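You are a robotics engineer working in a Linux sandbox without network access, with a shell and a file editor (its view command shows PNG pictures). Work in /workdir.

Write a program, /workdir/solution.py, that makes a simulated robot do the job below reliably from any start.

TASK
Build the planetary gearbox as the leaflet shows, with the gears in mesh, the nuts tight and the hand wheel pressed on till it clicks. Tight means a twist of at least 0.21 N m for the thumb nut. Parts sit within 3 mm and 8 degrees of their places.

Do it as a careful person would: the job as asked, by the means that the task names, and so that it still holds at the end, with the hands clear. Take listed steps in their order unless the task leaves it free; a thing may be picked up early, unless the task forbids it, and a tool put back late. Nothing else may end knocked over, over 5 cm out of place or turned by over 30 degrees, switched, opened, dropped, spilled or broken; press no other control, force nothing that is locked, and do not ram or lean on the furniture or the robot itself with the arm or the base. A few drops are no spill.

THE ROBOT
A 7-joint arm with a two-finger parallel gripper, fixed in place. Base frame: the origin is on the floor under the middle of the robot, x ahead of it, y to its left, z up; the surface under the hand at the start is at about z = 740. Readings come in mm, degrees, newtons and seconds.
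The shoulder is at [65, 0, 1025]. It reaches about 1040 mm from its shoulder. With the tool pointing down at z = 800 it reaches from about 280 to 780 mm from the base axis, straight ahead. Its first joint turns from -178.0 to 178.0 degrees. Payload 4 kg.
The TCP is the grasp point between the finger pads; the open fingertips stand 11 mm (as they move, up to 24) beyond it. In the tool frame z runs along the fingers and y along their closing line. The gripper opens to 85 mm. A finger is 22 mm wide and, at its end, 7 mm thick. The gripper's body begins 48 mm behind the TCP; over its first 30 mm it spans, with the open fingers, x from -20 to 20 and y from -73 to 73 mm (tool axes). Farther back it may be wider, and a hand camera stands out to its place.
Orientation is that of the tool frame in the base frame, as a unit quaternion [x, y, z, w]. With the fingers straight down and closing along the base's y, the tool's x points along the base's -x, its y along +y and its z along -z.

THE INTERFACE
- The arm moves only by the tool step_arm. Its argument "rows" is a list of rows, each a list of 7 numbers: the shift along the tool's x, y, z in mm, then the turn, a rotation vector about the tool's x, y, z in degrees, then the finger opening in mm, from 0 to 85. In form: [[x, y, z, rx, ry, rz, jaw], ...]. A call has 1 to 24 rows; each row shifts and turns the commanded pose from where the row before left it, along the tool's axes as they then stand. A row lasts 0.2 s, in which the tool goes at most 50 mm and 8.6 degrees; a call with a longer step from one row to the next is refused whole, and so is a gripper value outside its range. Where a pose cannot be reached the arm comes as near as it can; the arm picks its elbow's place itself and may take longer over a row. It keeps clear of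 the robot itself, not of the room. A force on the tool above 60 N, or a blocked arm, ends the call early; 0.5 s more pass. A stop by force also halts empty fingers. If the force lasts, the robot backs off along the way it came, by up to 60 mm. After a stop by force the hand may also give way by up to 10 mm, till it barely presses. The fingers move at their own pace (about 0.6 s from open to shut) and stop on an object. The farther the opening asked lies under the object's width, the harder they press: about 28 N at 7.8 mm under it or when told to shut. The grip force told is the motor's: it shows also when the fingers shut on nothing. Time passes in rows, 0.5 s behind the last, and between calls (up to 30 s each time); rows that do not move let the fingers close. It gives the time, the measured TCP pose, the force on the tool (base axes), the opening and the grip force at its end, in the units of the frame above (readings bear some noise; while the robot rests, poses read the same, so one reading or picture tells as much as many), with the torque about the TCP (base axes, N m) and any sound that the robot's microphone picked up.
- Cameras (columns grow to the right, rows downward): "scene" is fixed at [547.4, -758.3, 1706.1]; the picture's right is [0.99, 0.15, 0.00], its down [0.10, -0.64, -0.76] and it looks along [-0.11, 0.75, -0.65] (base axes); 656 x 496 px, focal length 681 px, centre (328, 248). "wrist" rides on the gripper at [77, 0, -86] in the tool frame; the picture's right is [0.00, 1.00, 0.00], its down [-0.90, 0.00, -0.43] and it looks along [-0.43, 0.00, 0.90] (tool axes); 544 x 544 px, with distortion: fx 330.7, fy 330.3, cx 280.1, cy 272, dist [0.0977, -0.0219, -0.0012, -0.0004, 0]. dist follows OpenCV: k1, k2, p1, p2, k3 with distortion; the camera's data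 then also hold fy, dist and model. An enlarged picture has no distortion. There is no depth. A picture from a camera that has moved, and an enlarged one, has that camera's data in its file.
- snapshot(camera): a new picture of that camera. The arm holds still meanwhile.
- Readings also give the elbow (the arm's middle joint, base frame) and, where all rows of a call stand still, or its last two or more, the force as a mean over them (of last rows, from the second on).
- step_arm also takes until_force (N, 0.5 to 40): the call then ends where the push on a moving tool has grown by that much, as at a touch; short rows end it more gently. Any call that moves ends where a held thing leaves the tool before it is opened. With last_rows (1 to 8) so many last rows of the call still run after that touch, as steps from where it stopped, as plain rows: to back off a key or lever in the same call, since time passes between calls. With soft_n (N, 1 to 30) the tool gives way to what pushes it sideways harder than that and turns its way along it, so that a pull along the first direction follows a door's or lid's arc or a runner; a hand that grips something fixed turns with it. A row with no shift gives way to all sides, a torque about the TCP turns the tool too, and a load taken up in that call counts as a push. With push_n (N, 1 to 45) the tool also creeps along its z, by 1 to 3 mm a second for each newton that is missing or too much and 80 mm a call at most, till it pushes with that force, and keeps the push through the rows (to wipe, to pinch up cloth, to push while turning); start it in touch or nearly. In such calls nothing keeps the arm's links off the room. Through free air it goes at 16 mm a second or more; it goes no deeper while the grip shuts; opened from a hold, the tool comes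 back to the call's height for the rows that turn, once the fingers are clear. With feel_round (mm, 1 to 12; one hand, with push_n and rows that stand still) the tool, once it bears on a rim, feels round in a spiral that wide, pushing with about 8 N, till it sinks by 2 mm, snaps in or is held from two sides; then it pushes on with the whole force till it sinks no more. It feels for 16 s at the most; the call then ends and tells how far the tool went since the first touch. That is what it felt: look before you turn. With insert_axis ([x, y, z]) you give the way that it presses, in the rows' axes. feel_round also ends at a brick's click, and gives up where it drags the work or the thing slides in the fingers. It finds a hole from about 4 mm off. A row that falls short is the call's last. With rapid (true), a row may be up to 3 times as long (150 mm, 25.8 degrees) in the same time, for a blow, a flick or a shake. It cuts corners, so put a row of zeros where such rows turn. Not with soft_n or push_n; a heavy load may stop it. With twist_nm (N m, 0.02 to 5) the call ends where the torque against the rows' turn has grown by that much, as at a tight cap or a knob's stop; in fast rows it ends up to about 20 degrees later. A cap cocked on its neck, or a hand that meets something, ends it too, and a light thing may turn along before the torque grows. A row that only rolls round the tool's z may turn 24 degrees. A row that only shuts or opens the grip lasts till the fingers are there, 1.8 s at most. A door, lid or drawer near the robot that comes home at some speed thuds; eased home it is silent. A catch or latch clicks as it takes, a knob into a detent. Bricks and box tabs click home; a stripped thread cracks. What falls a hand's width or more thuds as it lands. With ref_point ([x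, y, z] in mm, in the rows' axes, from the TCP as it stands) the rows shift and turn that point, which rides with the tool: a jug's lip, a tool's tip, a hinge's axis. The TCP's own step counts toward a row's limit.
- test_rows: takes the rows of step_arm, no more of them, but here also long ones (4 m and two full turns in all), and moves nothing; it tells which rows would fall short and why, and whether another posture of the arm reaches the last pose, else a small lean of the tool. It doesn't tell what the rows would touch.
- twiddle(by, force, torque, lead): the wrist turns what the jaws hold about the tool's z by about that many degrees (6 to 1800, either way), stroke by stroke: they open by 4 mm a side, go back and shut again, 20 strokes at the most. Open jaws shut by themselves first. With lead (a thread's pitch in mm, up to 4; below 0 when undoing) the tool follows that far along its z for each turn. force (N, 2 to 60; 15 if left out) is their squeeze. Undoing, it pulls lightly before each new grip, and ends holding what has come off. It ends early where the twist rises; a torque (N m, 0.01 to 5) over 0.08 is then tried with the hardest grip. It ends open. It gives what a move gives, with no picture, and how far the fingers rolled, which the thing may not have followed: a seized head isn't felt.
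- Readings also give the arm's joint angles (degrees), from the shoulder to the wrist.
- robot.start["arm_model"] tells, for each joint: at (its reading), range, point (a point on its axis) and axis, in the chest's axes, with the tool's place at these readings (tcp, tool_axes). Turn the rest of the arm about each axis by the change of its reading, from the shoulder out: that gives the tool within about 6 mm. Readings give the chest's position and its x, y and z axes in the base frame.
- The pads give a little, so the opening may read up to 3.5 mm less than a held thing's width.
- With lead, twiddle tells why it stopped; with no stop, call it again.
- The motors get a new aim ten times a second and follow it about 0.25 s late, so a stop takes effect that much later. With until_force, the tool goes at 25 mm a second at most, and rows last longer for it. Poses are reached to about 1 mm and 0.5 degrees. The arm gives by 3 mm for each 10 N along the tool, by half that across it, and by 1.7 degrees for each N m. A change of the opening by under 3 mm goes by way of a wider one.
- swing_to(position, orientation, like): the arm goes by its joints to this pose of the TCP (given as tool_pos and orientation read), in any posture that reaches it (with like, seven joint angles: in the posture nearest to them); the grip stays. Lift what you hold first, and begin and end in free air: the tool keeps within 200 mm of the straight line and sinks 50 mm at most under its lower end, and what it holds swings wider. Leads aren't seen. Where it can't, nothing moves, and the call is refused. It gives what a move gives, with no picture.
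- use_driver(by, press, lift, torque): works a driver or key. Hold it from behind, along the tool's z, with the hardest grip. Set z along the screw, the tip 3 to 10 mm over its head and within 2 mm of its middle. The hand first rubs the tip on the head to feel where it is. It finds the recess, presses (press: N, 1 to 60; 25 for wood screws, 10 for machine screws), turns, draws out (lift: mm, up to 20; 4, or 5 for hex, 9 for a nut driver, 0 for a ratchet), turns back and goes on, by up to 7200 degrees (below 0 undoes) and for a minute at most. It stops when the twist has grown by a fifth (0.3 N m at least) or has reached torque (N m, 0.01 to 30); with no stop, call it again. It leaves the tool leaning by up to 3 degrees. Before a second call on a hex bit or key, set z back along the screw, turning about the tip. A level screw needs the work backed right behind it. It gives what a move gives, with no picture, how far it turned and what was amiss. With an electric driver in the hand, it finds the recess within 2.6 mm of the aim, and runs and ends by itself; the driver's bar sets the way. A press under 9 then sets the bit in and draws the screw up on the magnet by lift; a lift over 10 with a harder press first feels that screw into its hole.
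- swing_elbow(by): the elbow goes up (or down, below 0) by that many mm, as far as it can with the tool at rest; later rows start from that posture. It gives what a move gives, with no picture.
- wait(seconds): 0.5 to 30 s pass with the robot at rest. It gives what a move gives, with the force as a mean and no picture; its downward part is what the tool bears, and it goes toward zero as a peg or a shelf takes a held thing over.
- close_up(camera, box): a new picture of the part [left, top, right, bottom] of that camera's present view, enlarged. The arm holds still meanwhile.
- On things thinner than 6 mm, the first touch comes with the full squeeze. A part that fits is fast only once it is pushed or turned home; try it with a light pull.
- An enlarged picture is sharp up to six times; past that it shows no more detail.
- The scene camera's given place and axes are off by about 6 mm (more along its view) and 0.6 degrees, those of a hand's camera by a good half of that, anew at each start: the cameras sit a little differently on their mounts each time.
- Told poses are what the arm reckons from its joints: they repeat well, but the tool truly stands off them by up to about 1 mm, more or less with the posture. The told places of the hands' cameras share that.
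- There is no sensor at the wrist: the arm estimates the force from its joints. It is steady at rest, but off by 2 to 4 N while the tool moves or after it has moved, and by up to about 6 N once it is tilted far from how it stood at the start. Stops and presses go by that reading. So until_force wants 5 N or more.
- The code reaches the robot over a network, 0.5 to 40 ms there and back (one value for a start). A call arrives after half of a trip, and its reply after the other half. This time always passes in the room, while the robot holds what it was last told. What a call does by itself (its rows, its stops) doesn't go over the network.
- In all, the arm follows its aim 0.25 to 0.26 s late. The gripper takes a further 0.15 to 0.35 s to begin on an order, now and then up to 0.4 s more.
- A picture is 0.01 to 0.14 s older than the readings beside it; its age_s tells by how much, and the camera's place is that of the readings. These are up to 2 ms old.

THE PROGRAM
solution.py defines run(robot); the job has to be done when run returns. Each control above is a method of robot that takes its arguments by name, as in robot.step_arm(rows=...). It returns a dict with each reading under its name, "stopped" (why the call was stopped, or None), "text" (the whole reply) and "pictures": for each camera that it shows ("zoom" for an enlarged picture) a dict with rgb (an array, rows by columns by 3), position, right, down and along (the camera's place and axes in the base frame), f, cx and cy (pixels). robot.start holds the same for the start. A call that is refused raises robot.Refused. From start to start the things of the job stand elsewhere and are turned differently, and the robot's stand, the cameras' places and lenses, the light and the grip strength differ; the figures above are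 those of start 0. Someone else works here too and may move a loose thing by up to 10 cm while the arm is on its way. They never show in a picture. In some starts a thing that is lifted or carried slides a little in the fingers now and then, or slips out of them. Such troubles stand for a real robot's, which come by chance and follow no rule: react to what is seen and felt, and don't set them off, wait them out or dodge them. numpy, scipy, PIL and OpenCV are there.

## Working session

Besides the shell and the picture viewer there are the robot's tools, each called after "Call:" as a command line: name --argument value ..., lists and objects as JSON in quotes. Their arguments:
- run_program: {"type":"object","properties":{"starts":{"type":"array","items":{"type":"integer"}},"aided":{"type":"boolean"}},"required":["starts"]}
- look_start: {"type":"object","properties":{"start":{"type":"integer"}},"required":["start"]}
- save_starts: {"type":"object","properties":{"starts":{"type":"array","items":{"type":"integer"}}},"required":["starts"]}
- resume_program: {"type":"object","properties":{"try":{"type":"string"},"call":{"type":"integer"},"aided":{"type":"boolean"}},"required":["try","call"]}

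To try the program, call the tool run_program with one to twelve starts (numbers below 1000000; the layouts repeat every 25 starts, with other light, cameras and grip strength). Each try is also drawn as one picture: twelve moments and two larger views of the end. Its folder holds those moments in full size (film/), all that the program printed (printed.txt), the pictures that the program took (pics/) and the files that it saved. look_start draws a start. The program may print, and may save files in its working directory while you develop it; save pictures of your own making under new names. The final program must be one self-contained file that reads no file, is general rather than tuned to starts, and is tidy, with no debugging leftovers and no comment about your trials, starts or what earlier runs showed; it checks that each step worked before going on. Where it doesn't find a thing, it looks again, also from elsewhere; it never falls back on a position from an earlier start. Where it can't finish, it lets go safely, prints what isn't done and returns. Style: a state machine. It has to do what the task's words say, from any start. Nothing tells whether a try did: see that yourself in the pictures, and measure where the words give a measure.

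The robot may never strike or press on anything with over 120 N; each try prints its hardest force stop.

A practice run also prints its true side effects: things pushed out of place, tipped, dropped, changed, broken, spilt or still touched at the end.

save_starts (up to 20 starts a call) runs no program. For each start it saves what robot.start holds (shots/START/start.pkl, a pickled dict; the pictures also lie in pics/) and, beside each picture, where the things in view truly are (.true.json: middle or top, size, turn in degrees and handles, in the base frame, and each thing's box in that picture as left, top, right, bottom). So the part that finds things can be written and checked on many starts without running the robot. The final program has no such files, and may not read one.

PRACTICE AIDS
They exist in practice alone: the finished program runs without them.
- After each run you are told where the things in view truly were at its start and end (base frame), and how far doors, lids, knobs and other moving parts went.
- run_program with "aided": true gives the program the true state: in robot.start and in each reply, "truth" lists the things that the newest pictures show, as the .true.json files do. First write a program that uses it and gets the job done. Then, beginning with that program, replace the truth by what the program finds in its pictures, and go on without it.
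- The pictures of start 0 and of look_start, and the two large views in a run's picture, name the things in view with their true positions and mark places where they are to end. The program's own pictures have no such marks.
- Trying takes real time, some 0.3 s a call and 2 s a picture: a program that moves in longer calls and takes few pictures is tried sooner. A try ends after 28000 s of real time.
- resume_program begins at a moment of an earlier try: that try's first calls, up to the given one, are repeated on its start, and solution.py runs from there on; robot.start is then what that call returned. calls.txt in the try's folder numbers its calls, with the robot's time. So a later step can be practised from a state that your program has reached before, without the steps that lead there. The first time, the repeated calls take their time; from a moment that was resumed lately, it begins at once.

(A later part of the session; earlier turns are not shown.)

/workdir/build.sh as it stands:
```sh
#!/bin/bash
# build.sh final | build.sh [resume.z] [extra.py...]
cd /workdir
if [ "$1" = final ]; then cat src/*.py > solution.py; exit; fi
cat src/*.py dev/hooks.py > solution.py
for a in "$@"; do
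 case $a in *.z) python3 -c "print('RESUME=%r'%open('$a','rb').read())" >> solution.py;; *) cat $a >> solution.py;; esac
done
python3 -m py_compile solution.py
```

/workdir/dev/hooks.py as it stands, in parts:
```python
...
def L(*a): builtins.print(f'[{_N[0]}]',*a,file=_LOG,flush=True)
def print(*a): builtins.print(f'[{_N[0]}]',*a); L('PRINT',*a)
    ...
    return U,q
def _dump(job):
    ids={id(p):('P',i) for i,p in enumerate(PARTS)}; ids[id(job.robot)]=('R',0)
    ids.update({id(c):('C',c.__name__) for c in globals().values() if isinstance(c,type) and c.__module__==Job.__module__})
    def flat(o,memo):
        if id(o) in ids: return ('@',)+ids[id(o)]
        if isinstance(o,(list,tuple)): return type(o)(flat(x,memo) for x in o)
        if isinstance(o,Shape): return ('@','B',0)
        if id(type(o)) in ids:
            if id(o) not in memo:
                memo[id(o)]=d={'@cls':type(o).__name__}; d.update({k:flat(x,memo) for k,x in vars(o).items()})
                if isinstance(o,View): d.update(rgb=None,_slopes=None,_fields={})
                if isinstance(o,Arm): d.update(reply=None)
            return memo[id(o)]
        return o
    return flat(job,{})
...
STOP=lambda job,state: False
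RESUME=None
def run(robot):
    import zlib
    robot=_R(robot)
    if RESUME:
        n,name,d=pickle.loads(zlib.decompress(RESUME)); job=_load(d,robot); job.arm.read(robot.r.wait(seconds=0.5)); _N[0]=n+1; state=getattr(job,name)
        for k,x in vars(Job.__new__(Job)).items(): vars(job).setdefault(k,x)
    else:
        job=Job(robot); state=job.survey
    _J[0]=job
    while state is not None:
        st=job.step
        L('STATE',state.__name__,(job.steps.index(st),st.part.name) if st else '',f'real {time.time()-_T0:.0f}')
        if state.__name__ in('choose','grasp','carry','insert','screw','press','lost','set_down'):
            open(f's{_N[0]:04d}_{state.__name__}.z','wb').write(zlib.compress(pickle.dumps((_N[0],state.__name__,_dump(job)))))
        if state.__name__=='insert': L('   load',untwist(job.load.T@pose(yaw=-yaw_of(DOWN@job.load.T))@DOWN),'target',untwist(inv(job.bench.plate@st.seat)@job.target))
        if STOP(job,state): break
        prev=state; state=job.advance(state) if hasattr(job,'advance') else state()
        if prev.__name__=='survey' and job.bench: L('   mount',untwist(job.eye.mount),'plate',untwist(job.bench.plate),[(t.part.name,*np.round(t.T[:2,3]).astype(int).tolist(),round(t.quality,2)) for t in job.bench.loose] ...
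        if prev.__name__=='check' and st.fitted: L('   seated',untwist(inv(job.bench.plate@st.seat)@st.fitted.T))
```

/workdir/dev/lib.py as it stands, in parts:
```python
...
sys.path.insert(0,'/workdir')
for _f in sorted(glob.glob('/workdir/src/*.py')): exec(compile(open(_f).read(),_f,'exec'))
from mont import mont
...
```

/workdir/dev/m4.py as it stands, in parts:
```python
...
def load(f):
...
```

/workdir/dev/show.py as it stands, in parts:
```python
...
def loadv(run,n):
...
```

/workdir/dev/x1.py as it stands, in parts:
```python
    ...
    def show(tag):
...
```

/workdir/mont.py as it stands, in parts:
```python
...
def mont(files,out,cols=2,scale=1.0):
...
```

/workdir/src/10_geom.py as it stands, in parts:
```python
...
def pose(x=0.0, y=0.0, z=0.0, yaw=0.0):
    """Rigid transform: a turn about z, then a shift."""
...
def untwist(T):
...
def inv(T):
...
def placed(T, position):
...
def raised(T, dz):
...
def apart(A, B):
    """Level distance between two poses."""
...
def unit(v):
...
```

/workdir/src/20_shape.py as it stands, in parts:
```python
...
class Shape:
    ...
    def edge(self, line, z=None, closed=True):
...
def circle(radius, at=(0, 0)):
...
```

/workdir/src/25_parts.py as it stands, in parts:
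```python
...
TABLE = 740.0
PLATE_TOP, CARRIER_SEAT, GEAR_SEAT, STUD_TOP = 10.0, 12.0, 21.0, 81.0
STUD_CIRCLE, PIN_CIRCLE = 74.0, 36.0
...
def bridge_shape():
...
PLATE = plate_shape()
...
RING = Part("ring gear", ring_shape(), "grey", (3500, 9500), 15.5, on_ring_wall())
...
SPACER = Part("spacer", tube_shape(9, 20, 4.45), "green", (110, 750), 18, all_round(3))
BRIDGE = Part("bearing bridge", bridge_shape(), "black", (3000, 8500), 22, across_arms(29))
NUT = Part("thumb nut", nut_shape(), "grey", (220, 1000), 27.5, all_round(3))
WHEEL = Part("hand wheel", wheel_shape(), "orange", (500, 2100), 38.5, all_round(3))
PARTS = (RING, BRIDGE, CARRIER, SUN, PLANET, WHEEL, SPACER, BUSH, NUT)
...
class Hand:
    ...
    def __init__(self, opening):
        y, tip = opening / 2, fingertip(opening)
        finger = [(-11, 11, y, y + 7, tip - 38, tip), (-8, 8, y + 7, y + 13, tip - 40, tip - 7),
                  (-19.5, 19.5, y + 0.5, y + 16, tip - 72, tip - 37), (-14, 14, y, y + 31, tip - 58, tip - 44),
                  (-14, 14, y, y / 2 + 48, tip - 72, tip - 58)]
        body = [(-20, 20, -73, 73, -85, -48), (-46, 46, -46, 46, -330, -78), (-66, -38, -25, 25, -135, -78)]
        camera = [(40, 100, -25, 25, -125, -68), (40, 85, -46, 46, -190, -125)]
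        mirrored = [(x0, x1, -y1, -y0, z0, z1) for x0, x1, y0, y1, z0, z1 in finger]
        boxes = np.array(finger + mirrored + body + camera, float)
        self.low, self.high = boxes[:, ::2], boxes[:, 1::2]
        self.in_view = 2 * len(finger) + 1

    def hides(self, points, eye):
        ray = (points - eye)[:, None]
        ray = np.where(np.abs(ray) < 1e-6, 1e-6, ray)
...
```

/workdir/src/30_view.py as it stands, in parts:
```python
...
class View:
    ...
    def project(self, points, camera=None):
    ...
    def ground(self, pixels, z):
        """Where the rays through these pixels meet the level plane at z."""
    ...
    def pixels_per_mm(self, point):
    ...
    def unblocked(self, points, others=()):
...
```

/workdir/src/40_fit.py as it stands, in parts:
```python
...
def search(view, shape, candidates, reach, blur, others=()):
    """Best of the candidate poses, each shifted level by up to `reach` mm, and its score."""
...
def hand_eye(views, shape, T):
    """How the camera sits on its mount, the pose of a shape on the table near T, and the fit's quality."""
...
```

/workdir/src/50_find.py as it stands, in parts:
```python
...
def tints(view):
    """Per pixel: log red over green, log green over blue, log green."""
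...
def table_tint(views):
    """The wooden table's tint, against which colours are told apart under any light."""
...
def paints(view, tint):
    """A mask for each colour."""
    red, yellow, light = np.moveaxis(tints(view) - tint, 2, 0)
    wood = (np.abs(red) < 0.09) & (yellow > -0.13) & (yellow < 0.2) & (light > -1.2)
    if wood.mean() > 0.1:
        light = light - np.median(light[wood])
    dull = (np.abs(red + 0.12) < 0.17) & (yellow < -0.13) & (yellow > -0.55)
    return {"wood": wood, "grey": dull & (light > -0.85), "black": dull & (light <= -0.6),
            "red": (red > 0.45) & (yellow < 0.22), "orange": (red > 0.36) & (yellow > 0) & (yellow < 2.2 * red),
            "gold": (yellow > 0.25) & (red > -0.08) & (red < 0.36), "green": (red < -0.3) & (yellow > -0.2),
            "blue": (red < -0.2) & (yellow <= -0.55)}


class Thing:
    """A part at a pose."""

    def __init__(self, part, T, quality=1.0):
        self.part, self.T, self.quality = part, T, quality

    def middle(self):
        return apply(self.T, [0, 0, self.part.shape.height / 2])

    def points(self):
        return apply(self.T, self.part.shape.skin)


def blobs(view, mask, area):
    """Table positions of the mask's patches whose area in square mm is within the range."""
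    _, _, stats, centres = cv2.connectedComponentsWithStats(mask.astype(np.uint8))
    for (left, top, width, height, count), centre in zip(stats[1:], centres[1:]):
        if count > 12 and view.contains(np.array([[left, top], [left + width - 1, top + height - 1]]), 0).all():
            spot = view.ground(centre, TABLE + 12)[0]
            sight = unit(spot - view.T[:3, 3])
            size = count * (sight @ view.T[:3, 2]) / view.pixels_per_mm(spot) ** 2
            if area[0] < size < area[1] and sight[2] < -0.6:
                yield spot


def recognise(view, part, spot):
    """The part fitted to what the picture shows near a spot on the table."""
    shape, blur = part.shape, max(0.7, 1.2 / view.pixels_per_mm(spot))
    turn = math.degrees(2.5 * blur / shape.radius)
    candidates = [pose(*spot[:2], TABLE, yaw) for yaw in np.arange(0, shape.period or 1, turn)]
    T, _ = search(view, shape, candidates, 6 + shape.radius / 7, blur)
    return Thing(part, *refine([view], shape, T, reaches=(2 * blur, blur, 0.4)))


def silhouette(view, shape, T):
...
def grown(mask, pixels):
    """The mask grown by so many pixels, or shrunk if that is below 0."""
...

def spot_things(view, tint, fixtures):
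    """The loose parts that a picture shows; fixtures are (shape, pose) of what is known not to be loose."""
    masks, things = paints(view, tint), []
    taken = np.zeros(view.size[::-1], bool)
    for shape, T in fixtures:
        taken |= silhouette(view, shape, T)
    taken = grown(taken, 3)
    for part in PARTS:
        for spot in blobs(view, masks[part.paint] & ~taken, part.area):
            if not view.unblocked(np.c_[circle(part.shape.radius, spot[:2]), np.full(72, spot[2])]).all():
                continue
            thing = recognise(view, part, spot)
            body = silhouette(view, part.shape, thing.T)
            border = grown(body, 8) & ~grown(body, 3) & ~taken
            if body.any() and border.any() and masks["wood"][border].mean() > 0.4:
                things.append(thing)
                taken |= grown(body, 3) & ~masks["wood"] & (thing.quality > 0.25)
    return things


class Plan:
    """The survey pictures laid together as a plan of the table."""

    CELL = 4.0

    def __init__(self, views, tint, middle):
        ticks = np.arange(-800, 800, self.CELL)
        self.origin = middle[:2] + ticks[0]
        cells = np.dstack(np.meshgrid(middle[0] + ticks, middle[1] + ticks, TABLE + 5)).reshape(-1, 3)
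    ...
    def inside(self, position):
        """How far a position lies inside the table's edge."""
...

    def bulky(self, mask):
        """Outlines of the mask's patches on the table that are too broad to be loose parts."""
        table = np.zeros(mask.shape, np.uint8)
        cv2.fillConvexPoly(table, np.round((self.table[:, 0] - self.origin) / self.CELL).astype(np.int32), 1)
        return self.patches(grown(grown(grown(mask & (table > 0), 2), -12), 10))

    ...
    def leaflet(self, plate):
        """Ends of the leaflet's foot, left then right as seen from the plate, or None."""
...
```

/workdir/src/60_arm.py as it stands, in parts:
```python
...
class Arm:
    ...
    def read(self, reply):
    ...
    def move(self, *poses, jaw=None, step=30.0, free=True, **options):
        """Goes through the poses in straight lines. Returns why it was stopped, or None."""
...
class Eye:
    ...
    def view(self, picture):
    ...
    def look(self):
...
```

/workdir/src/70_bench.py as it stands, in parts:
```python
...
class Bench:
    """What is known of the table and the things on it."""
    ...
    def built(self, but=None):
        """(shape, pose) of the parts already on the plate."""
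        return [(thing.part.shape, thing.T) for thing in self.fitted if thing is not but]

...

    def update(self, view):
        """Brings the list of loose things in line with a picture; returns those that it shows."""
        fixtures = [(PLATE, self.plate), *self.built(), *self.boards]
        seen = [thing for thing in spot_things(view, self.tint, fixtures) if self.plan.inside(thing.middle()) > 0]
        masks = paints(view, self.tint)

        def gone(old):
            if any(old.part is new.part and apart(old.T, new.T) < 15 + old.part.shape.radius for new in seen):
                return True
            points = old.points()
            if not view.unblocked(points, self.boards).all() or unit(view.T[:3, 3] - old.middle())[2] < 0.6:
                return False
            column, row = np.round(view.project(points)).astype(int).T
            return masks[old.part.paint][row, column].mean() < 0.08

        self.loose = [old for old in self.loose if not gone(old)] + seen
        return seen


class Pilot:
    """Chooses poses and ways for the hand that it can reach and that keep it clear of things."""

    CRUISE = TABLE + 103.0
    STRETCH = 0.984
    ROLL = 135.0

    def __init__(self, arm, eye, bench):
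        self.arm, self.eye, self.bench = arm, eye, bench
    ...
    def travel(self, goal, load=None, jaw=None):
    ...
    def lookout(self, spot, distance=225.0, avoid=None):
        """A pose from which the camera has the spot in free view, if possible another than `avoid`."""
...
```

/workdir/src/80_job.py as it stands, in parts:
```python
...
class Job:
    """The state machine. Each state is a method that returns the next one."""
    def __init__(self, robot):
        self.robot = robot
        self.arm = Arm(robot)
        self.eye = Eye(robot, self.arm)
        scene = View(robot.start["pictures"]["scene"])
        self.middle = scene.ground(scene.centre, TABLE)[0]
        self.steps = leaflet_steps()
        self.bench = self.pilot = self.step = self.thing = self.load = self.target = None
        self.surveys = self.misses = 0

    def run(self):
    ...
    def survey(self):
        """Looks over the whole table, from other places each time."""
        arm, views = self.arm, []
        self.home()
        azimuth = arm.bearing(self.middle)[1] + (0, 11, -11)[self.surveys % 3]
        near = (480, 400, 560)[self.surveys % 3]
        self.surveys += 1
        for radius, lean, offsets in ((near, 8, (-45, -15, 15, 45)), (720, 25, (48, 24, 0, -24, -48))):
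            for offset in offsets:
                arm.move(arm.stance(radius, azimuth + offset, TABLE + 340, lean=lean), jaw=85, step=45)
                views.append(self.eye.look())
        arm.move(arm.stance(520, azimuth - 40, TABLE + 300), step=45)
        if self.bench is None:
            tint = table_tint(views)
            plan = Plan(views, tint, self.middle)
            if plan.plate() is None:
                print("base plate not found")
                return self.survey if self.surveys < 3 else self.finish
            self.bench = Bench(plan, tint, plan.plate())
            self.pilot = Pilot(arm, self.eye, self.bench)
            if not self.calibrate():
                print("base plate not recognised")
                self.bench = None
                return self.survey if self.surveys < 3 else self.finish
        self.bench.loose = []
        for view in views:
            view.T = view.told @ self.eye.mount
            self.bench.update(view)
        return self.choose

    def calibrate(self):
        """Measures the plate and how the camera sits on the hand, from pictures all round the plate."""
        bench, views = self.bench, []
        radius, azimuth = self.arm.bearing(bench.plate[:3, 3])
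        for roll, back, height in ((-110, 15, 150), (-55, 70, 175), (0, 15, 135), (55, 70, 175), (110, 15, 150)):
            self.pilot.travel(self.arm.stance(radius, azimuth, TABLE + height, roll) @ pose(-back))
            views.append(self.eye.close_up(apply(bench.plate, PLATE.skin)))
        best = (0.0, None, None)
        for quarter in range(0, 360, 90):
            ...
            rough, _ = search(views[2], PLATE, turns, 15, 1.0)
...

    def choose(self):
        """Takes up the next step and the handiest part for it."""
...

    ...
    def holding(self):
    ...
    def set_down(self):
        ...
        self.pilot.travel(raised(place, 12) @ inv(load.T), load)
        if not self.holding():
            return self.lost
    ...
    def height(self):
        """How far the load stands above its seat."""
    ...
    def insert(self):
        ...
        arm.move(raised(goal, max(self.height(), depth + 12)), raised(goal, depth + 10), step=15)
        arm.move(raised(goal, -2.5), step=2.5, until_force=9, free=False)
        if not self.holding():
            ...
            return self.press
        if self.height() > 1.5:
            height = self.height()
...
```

```bash
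cd /workdir && python3 - <<'E'
def sub(p,a,b):
    p='/workdir/src/'+p; s=open(p).read(); assert s.count(a)==1,(p,a,s.count(a)); open(p,'w').write(s.replace(a,b))
def between(p,a,b,new):
    p='/workdir/src/'+p; s=open(p).read(); i=s.index(a); j=s.index(b,i); open(p,'w').write(s[:i]+new+s[j:])
open('/workdir/dev/ed.py','w').write('''
def sub(p,a,b):
    p='/workdir/'+(p if '/' in p else 'src/'+p); s=open(p).read(); assert s.count(a)==1,(p,a,s.count(a)); open(p,'w').write(s.replace(a,b))
def between(p,a,b,new):
    p='/workdir/'+(p if '/' in p else 'src/'+p); s=open(p).read(); i=s.index(a); j=s.index(b,i); open(p,'w').write(s[:i]+new+s[j:])
''')
between('80_job.py',"        best = (0.0, None, None)","    def choose",'''        turns = [bench.plate @ pose(z=z, yaw=quarter + yaw)
                 for z in (-6, 0, 6) for quarter in range(0, 360, 90) for yaw in range(-3, 4)]
        rough, _ = search(views[2], PLATE, turns, 15, 1.2)
        mount, plate, quality = hand_eye(views, PLATE, placed(rough, bench.plate[:3, 3]))
        if quality > 0.65:
            self.eye.mount, bench.plate = mount, plate
        return quality > 0.65

''')
sub('25_parts.py','bridge_shape(), "black"','bridge_shape(), "grey"')
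sub('25_parts.py','10.0, 12.0, 21.0, 81.0','10.0, 12.3, 21.5, 81.0')
sub('25_parts.py',"""        self.in_view = 2 * len(finger) + 1
""","""        self.in_view = 2 * len(finger) + 1
        self.prisms = [(np.array([[x0, y0], [x1, y0], [x1, y1], [x0, y1]]), z0, z1)
                       for x0, x1, y0, y1, z0, z1 in boxes[:self.in_view]]
""")
between('50_find.py',"    dull = (np.abs","class Thing",'''    return {"wood": wood, "grey": (np.abs(red + 0.14) < 0.19) & (yellow < -0.13) & (yellow > -0.62),
            "red": (red > 0.45) & (yellow < 0.22), "orange": (red > 0.36) & (yellow > 0) & (yellow < 2.2 * red),
            "gold": (yellow > 0.25) & (red > -0.08) & (red < 0.36), "green": (red < -0.3) & (yellow > -0.2),
            "blue": (red < -0.33) & (yellow < -0.55)}


''')
sub('50_find.py',"""    if wood.mean() > 0.1:
        light = light - np.median(light[wood])
""","")
E
cat > dev/c2.py <<'E'
exec(open('/workdir/dev/show.py').read())
# tint statistics per part from truth
import collections
D=collections.defaultdict(list)
for s in (25,26,27,28,29,30,31,32):
    run=f'/workdir/runs/012_start{s}'
    ns=sorted(int(f[-8:-4]) for f in glob.glob(run+'/v*.pkl'))
    sv=[loadv(run,n) for n in ns[:9]]; views=[loadv(run,n) for n in ns[9:14]]
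    tint=table_tint(sv); plan=Plan(sv,tint,np.array([400,350,740.])); P=plan.plate()
    rough,sc=search(views[2],PLATE,[P@pose(z=z,yaw=q+y) for z in (-6,0,6) for q in range(0,360,90) for y in range(-3,4)],15,1.2)
    m,T,q=hand_eye(views,PLATE,placed(rough,P[:3,3]))
    pickle.dump((m,T),open(f'/workdir/tmp/cal{s}.pkl','wb'))
    for v in sv:
        v.T=v.told@m; tt=tints(v)-tint
        for t in v.truth:
            part=next((p for p in PARTS if p.name==t['name']),None)
            if not part: continue
            c=np.array(t['centre'])
            if not v.unblocked(np.c_[circle(part.shape.radius+10,c[:2]),np.full(72,750)]).all() or unit(v.T[:3,3]-c)[2]<.6: continue
            th=recognise(v,part,c)
            if th.quality<.28: continue
            b=grown(silhouette(v,part.shape,th.T),-2)
            if part is RING: b&=tt[...,1]<-.1
            if b.sum()>10: D[part.name].append(np.percentile(tt[b],[20,50,80],axis=0))
for k,x in D.items():
    x=np.array(x); print(f'{k:15s}',len(x),*[f"{n} {x[:,0,i].min():.2f} ({x[:,1,i].min():.2f} {x[:,1,i].max():.2f}) {x[:,2,i].max():.2f} |" for i,n in enumerate(('red','yel','light'))])
E
python3 dev/c2.py
```

```text
planet bush     55 red -0.02 (0.13 0.23) 0.29 | yel 0.14 (0.48 0.82) 1.15 | light -1.97 (-0.99 -0.45) -0.03 |
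spacer          61 red -1.08 (-0.87 -0.66) -0.51 | yel 0.04 (0.19 0.31) 0.41 | light -1.21 (-0.67 -0.22) 0.03 |
thumb nut       54 red -0.16 (-0.15 -0.09) -0.07 | yel -0.36 (-0.35 -0.23) -0.19 | light -0.59 (-0.33 0.61) 0.66 |
planet carrier  12 red 0.80 (1.15 1.31) 1.36 | yel -0.11 (-0.10 0.06) 0.11 | light -1.80 (-1.74 -0.94) -0.85 |
planet gear     51 red -0.73 (-0.61 -0.39) -0.30 | yel -0.99 (-0.93 -0.80) -0.70 | light -1.40 (-1.07 -0.66) -0.39 |
sun gear        19 red -0.01 (0.06 0.10) 0.12 | yel 0.05 (0.33 0.90) 1.11 | light -0.65 (-0.50 -0.13) 0.04 |
ring gear       10 red -0.12 (-0.11 -0.11) -0.09 | yel -0.26 (-0.26 -0.24) -0.20 | light -0.28 (0.21 0.35) 0.38 |
bearing bridge  8 red -0.18 (-0.16 -0.13) -0.08 | yel -0.39 (-0.37 -0.31) -0.21 | light -1.64 (-1.58 -1.02) -0.94 |
```

```bash
cd /workdir && python3 - <<'E'
exec(open('/workdir/dev/ed.py').read())
sub('50_find.py','(np.abs(red + 0.14) < 0.19) & (yellow < -0.13) & (yellow > -0.62)','(np.abs(red + 0.12) < 0.15) & (yellow < -0.13) & (yellow > -0.55)')
sub('50_find.py','(red < -0.33) & (yellow < -0.55)','(red < -0.2) & (yellow <= -0.55)')
between('50_find.py',"def spot_things","class Plan",'''def spot_things(view, masks, table, fixtures):
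    """The loose parts that a picture shows on the table; fixtures are (shape, pose) of what is not loose."""
    taken, things = np.zeros(view.size[::-1], bool), []
    for shape, T in itertools.chain(fixtures, view.blockers):
        taken |= silhouette(view, shape, T)
    taken = grown(taken, 3)
    for part in PARTS:
        mask = grown(grown(masks["grey"] & table, -1), 1) if part.paint == "grey" else masks[part.paint]
        for spot in blobs(view, mask & ~taken, part.area):
            if not view.unblocked(np.c_[circle(part.shape.radius, spot[:2]), np.full(72, spot[2])]).all():
                continue
            thing = recognise(view, part, spot)
            body = silhouette(view, part.shape, thing.T)
            border = grown(body, 8) & ~grown(body, 3) & ~taken & table
            if border.any() and masks["wood"][border].mean() > 0.4 and thing.quality > 0.3 * (part.paint == "grey"):
                things.append(thing)
                taken |= grown(body, 3) & ~masks["wood"] & (thing.quality > 0.25)
    return things


''')
sub('50_find.py','''    def bulky(self, mask):''','''    def top_in(self, view):
        """Mask of the table top in a picture, without its very edge."""
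        spots = view.ground(np.dstack(np.meshgrid(*map(np.arange, view.size))), TABLE)[:, :2]
        corners = cv2.approxPolyDP(self.table, 6, True)[:, 0]
        on = np.ones(len(spots), bool)
        for corner, (x, y) in zip(corners, unit(np.roll(corners, -1, 0) - corners)):
            on &= (spots - corner) @ [-y, x] > 6
        return on.reshape(view.size[::-1])

    def bulky(self, mask):''')
between('70_bench.py',"        fixtures = [(PLATE","class Pilot",'''        masks, fixtures = paints(view, self.tint), [(PLATE, self.plate), *self.built(), *self.boards]
        seen = spot_things(view, masks, self.plan.top_in(view), fixtures)
        seen = [thing for thing in seen if self.plan.inside(thing.middle()) > 0]

        def gone(old):
            if any(old.part is new.part and apart(old.T, new.T) < 15 + old.part.shape.radius for new in seen):
                return True
            points = old.points()
            if not view.unblocked(points, self.boards).all() or unit(view.T[:3, 3] - old.middle())[2] < 0.6:
                return False
            column, row = np.round(view.project(points)).astype(int).T
            return masks[old.part.paint][row, column].mean() < 0.08

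        self.loose = [old for old in self.loose if not gone(old)] + seen
        return seen


''')
between('80_job.py',"        arm.move(raised(goal, -2.5)","        if not self.holding():",'''        arm.move(raised(goal, -2), step=2.5, until_force=9, free=False)
        for force in (12, 15):
            if step.part not in (NUT, WHEEL) and self.holding() and 2 < self.height() < depth - 2:
                arm.move(raised(arm.aim, -self.height() - 2), step=2.5, until_force=force, free=False)
''')
sub('80_job.py',"self.height() > 1.5","self.height() > 2")
sub('dev/hooks.py',"def _dump(job):","""_h=Job.height
def _height(self):
    h=_h(self)
    if h<10 and getattr(self,'_n',0)!=_N[0]:
        self._n=_N[0]; L('   offset',(inv(self.arm.T)@self.target)[:3,3]-self.load.T[:3,3],'aim',untwist(inv(self.arm.T)@self.arm.aim)[:3])
    return h
Job.height=_height
def _dump(job):""")
E
cat > dev/c1.py <<'E'
exec(open('/workdir/dev/show.py').read())
for s in (25,26,27,28,29,30,31,32):
    run=f'/workdir/runs/012_start{s}'
    ns=sorted(int(f[-8:-4]) for f in glob.glob(run+'/v*.pkl'))
    m,T=pickle.load(open(f'/workdir/tmp/cal{s}.pkl','rb'))
    for o in (0,14,28) if s in(25,29,30,31) else (0,):
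        sv=[loadv(run,n) for n in ns[o:o+9]]
        tint=table_tint(sv); plan=Plan(sv,tint,np.array([400,350,740.]))
        b=Bench(plan,tint,T)
        for v in sv:
            v.T=v.told@m; b.update(v)
        tr={(t['name'],*t['centre'][:2]) for v in sv for t in v.truth if any(p.name==t['name'] for p in PARTS)}
        ok=lambda t,x: t.part.name==x[0] and np.hypot(*(t.T[:2,3]-x[1:]))<(4 if t.part.shape.radius<30 else 25)
        print(s,len(b.loose),len(tr),'missed',[x for x in tr if not any(ok(t,x) for t in b.loose)],'false',[(t.part.name,t.T[:2,3].round(),round(t.quality,2)) for t in b.loose if not any(ok(t,x) for x in tr)],'minq',round(min(t.quality for t in b.loose),2),len(b.boards))
E
python3 dev/c1.py
```

```text
25 17 16 missed [('bearing bridge', 625.0, 336.0)] false [('thumb nut', array([545., 343.]), 0.35), ('hand wheel', array([564., 103.]), 0.74)] minq 0.34 1
25 16 16 missed [('ring gear', 218.0, 629.0), ('sun gear', -80.0, 690.0)] false [('sun gear', array([-86., 693.]), 0.23), ('hand wheel', array([565., 103.]), 0.79)] minq 0.23 1
25 18 16 missed [] false [('planet bush', array([-81., 702.]), 0.48), ('hand wheel', array([565., 103.]), 0.81)] minq 0.3 1
26 17 16 missed [] false [('hand wheel', array([705.,  14.]), 0.65)] minq 0.34 1
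27 17 16 missed [] false [('hand wheel', array([466., 141.]), 0.91)] minq 0.29 1
28 18 16 missed [] false [('hand wheel', array([115., 558.]), 0.16), ('hand wheel', array([657., -55.]), 0.67)] minq 0.16 1
29 17 16 missed [] false [('hand wheel', array([459., 153.]), 0.81)] minq 0.33 1
29 16 16 missed [('ring gear', 309.0, 545.0)] false [('hand wheel', array([459., 153.]), 0.92)] minq 0.38 1
29 17 16 missed [] false [('hand wheel', array([458., 153.]), 0.76)] minq 0.37 1
30 17 16 missed [] false [('hand wheel', array([764., 177.]), 0.66)] minq 0.36 1
30 15 16 missed [('bearing bridge', 653.0, 348.0), ('ring gear', 263.0, 639.0)] false [('hand wheel', array([764., 177.]), 0.63)] minq 0.31 1
30 16 16 missed [('bearing bridge', 653.0, 348.0)] false [('hand wheel', array([763., 178.]), 0.79)] minq 0.38 1
31 17 16 missed [('ring gear', 268.0, 657.0)] false [('hand wheel', array([524.,  52.]), 0.4), ('hand wheel', array([104., 571.]), 0.17)] minq 0.17 1
31 18 16 missed [('bearing bridge', 575.0, 291.0)] false [('sun gear', array([532.,  52.]), 0.13), ('hand wheel', array([525.,  47.]), 0.79), ('hand wheel', array([ 85., 560.]), 0.17)] minq 0.13 1
31 17 16 missed [] false [('hand wheel', array([525.,  47.]), 0.68)] minq 0.31 1
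32 16 16 missed [('bearing bridge', 668.0, 223.0)] false [('hand wheel', array([390., 167.]), 0.74)] minq 0.31 1
```

```bash
cd /workdir && python3 - <<'E'
exec(open('/workdir/dev/ed.py').read())
between('50_find.py',"def blobs","def recognise",'''def blobs(view, mask, area):
    """Table positions of the mask's patches whose area in square mm is within the range."""
    _, _, stats, centres = cv2.connectedComponentsWithStats(mask.astype(np.uint8))
    for count, centre in zip(stats[1:, cv2.CC_STAT_AREA], centres[1:]):
        if count > 12:
            spot = view.ground(centre, TABLE + 12)[0]
            sight = unit(spot - view.T[:3, 3])
            size = count * (sight @ view.T[:3, 2]) / view.pixels_per_mm(spot) ** 2
            if area[0] < size < area[1] and sight[2] < -0.6:
                yield spot


''')
between('50_find.py',"def spot_things","class Plan",'''def covered(view, bodies, margin):
    """Mask of what the hand and the (shape, pose) bodies cover in a picture, grown by a margin in pixels."""
    return grown(np.any([silhouette(view, *body) for body in itertools.chain(bodies, view.blockers)], axis=0), margin)


def spot_things(view, masks, fixtures):
    """The loose parts that a picture shows upright; fixtures are (shape, pose) of what is not loose."""
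    taken, things = covered(view, fixtures, 3), []
    for part in PARTS:
        for spot in blobs(view, masks[part.paint] & ~taken, part.area):
            if not view.unblocked(np.c_[circle(0.7 * part.shape.radius, spot[:2]), np.full(72, spot[2])]).all():
                continue
            thing = recognise(view, part, spot)
            body = silhouette(view, part.shape, thing.T)
            border = grown(body, 6) & ~grown(body, 3) & ~taken
            if thing.quality > 0.25 and border.any() and masks[part.paint][border].mean() < 0.08:
                things.append(thing)
                taken |= grown(body, 3) & ~masks["wood"]
    return things


''')
between('70_bench.py',"    def update","        def gone",'''    def masks(self, view):
        """A picture's colour masks, with the grey one cleared of the floor and of thin fringes."""
        masks = paints(view, self.tint)
        masks["grey"] = grown(grown(masks["grey"] & self.plan.top_in(view), -1), 1)
        return masks

    def strangers(self, view):
        """(paint, spot) of the patches on the table that no known thing accounts for."""
        bodies = [(PLATE, self.plate), *self.built(), *self.boards, *(thing.body() for thing in self.loose)]
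        masks, known = self.masks(view), covered(view, bodies, 4)
        return [(paint, spot) for paint in sorted({part.paint for part in PARTS})
                for spot in blobs(view, masks[paint] & ~known, (200 if paint == "grey" else 70, 12000))
                if self.plan.inside(spot) > 0]

    def update(self, view):
        """Brings the list of loose things in line with a picture; returns those that it shows."""
        masks = self.masks(view)
        seen = spot_things(view, masks, [(PLATE, self.plate), *self.built(), *self.boards])
        seen = [thing for thing in seen if self.plan.inside(thing.middle()) > 0]

''')
sub('70_bench.py',"[(thing.part.shape, thing.T) for thing in self.fitted","[thing.body() for thing in self.fitted")
sub('50_find.py',"    def middle(self):","    def body(self):\n        return self.part.shape, self.T\n\n    def middle(self):")
sub('dev/c1.py',"if not any(ok(t,x) for x in tr)],","if not any(ok(t,x) for x in tr) and t.part is not WHEEL],[(p,*x[:2].astype(int).tolist()) for v in sv for p,x in b.strangers(v)],")
E
python3 dev/c1.py
```

```text
25 17 16 missed [] false [] [('grey', 439, 846), ('grey', 333, 812), ('grey', 725, 567)] minq 0.34 1
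25 18 16 missed [] false [('thumb nut', array([634., 254.]), 0.35)] [('grey', 456, 864), ('grey', 664, 480)] minq 0.28 1
25 17 16 missed [] false [] [('grey', 680, 501), ('grey', 432, 842), ('grey', 678, 502)] minq 0.3 1
26 17 16 missed [] false [] [('grey', 624, 635)] minq 0.34 1
27 17 16 missed [] false [] [('grey', 759, 566)] minq 0.29 1
28 17 16 missed [] false [] [('grey', 632, 726), ('grey', 565, 834), ('grey', 909, 436)] minq 0.33 1
29 17 16 missed [] false [] [('grey', 788, 776), ('grey', 558, 723), ('grey', 867, 460)] minq 0.33 1
29 17 16 missed [] false [] [('grey', 567, 718)] minq 0.38 1
29 17 16 missed [] false [] [('grey', 560, 707), ('grey', 802, 374)] minq 0.37 1
30 17 16 missed [] false [] [('grey', 396, 790), ('grey', 387, 862), ('grey', 698, 605)] minq 0.36 1
30 17 16 missed [] false [] [('grey', 716, 593), ('grey', 624, 519)] minq 0.35 1
30 17 16 missed [] false [] [('grey', 634, 537), ('grey', 649, 545)] minq 0.38 1
31 16 16 missed [('ring gear', 268.0, 657.0)] false [] [('grey', 311, 620), ('grey', 271, 631), ('grey', 217, 634), ('grey', 213, 678), ('grey', 427, 913), ('grey', 261, 671), ('grey', 288, 679), ('grey', 685, 610)] minq 0.37 1
31 17 16 missed [] false [] [('grey', 77, 419), ('grey', 26, 470), ('grey', -65, 557), ('grey', -75, 570), ('grey', 667, 586)] minq 0.4 1
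31 17 16 missed [] false [] [('grey', 676, 605)] minq 0.31 1
32 17 16 missed [] false [] [('grey', 431, 747), ('grey', 669, 427)] minq 0.31 1
```

```bash
cd /workdir && cat > dev/c3.py <<'E'
exec(open('/workdir/dev/show.py').read())
ims=[]
for s,o,ks in ((31,0,(2,3,5,7)),(31,14,(3,4)),(25,0,(5,7))):
    run=f'/workdir/runs/012_start{s}'
    ns=sorted(int(f[-8:-4]) for f in glob.glob(run+'/v*.pkl'))
    m,T=pickle.load(open(f'/workdir/tmp/cal{s}.pkl','rb'))
    sv=[loadv(run,n) for n in ns[o:o+9]]
    tint=table_tint(sv); plan=Plan(sv,tint,np.array([400,350,740.])); b=Bench(plan,tint,T)
    for v in sv: v.T=v.told@m; b.update(v)
    for k in ks:
        v=sv[k]; im=v.rgb[...,::-1].copy(); known=covered(v,[(PLATE,T),*b.boards,*(t.body() for t in b.loose)],4)
        im[known&~grown(known,-1)]=(0,255,0); t=plan.top_in(v); im[t&~grown(t,-1)]=(0,0,255); im[b.masks(v)['grey']&~known]=(255,0,255); ims.append(im)
mont(ims,'/workdir/tmp/a.png',4)
E
python3 dev/c3.py
```

```text
(no output)
```

View /workdir/tmp/a.png

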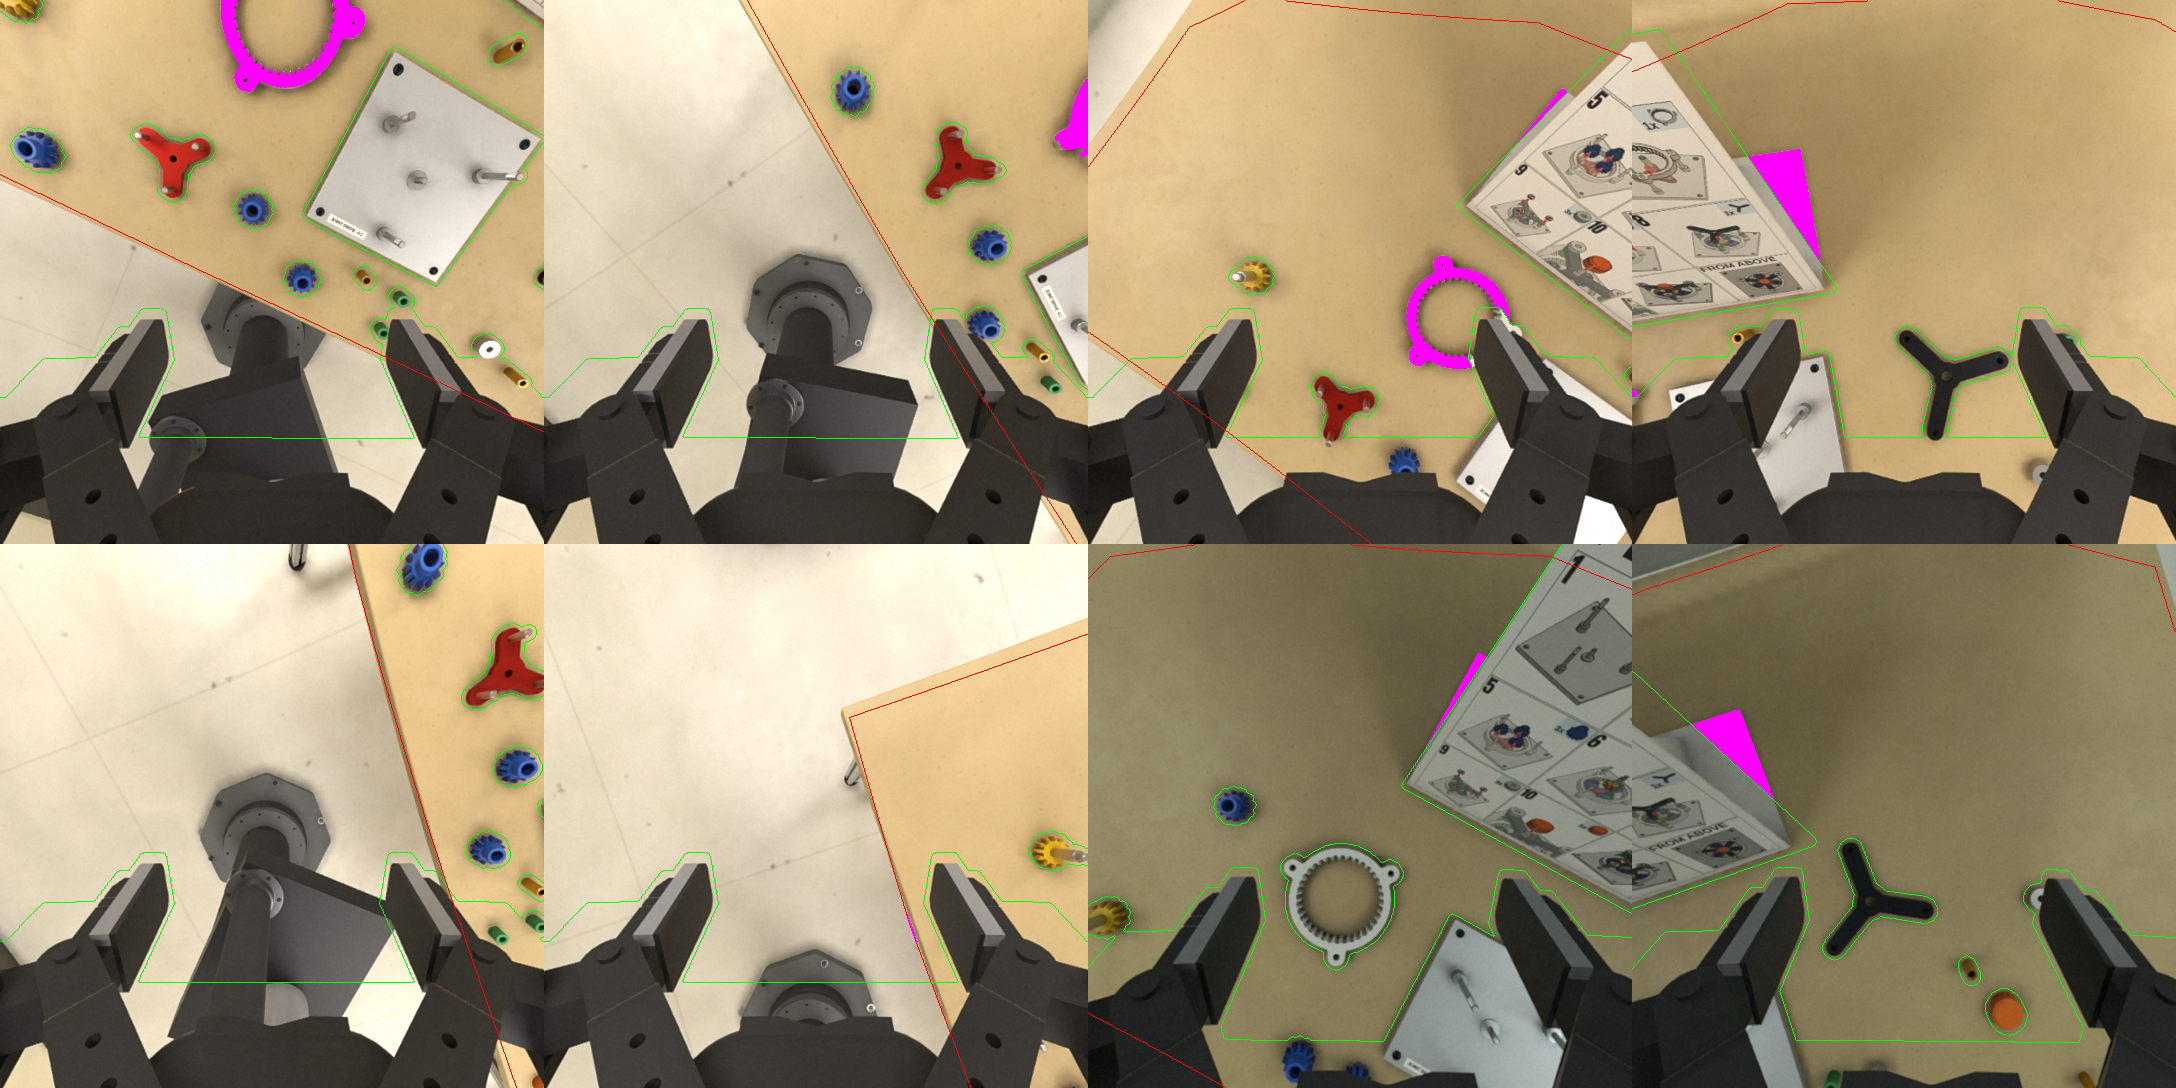

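```bash
cd /workdir && python3 - <<'E'
exec(open('/workdir/dev/ed.py').read())
sub('70_bench.py',"""                if self.plan.inside(spot) > 0]

    def update""","""                if self.in_the_open(spot)]

    def in_the_open(self, spot):
        \"\"\"Whether a spot is on the table and not under the leaflet.\"\"\"
        return self.plan.inside(spot) > 8 and not (np.linalg.norm((self.board_points - spot)[:, :2], axis=1) < 14).any()

    def update""")
sub('70_bench.py',"if self.plan.inside(thing.middle()) > 0]","if self.in_the_open(thing.middle())]")
sub('80_job.py',"(480, 400, 560)","(560, 500, 620)")
sub('80_job.py',"(720, 25, (48","(740, 27, (48")
between('80_job.py',"        self.bench.loose = []","    def calibrate",'''        self.bench.loose, self.overviews, self.inspected = [], views, []
        for view in views:
            view.T = view.told @ self.eye.mount
            self.bench.update(view)
        return self.inspect

    def inspect(self):
        """Takes a nearer look at whatever the survey could not make out."""
        spots = [spot for view in self.overviews for _, spot in self.bench.strangers(view)
                 if all(np.linalg.norm(spot - done) > 50 for done in self.inspected)]
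        if not spots or len(self.inspected) > 8:
            return self.choose
        self.inspected.append(spots[0])
        self.pilot.travel(self.pilot.lookout(spots[0], 300), jaw=85)
        self.bench.update(self.eye.look())
        return self.inspect

''')
sub('80_job.py',"        self.surveys = self.misses = 0\n","        self.overviews, self.inspected = [], []\n        self.surveys = self.misses = 0\n")
sub('dev/hooks.py',"        if STOP(job,state): break","""        if state.__name__=='lost' and LOOKAROUND:
            job.pilot.travel(job.pilot.lookout(placed(job.arm.T,[*job.arm.T[:2,3],750])[:3,3],330),jaw=85); robot.wait(seconds=3); job.eye.look(); L('DROPPED',[t for t in robot.truth or [] if t['name']==st.part.name])
        if STOP(job,state): break""")
sub('dev/hooks.py',"RESUME=None","RESUME=None; LOOKAROUND=False")
E
echo "LOOKAROUND=True" > dev/x1.py; ./build.sh dev/x1.py
```

```text
(no output)
```

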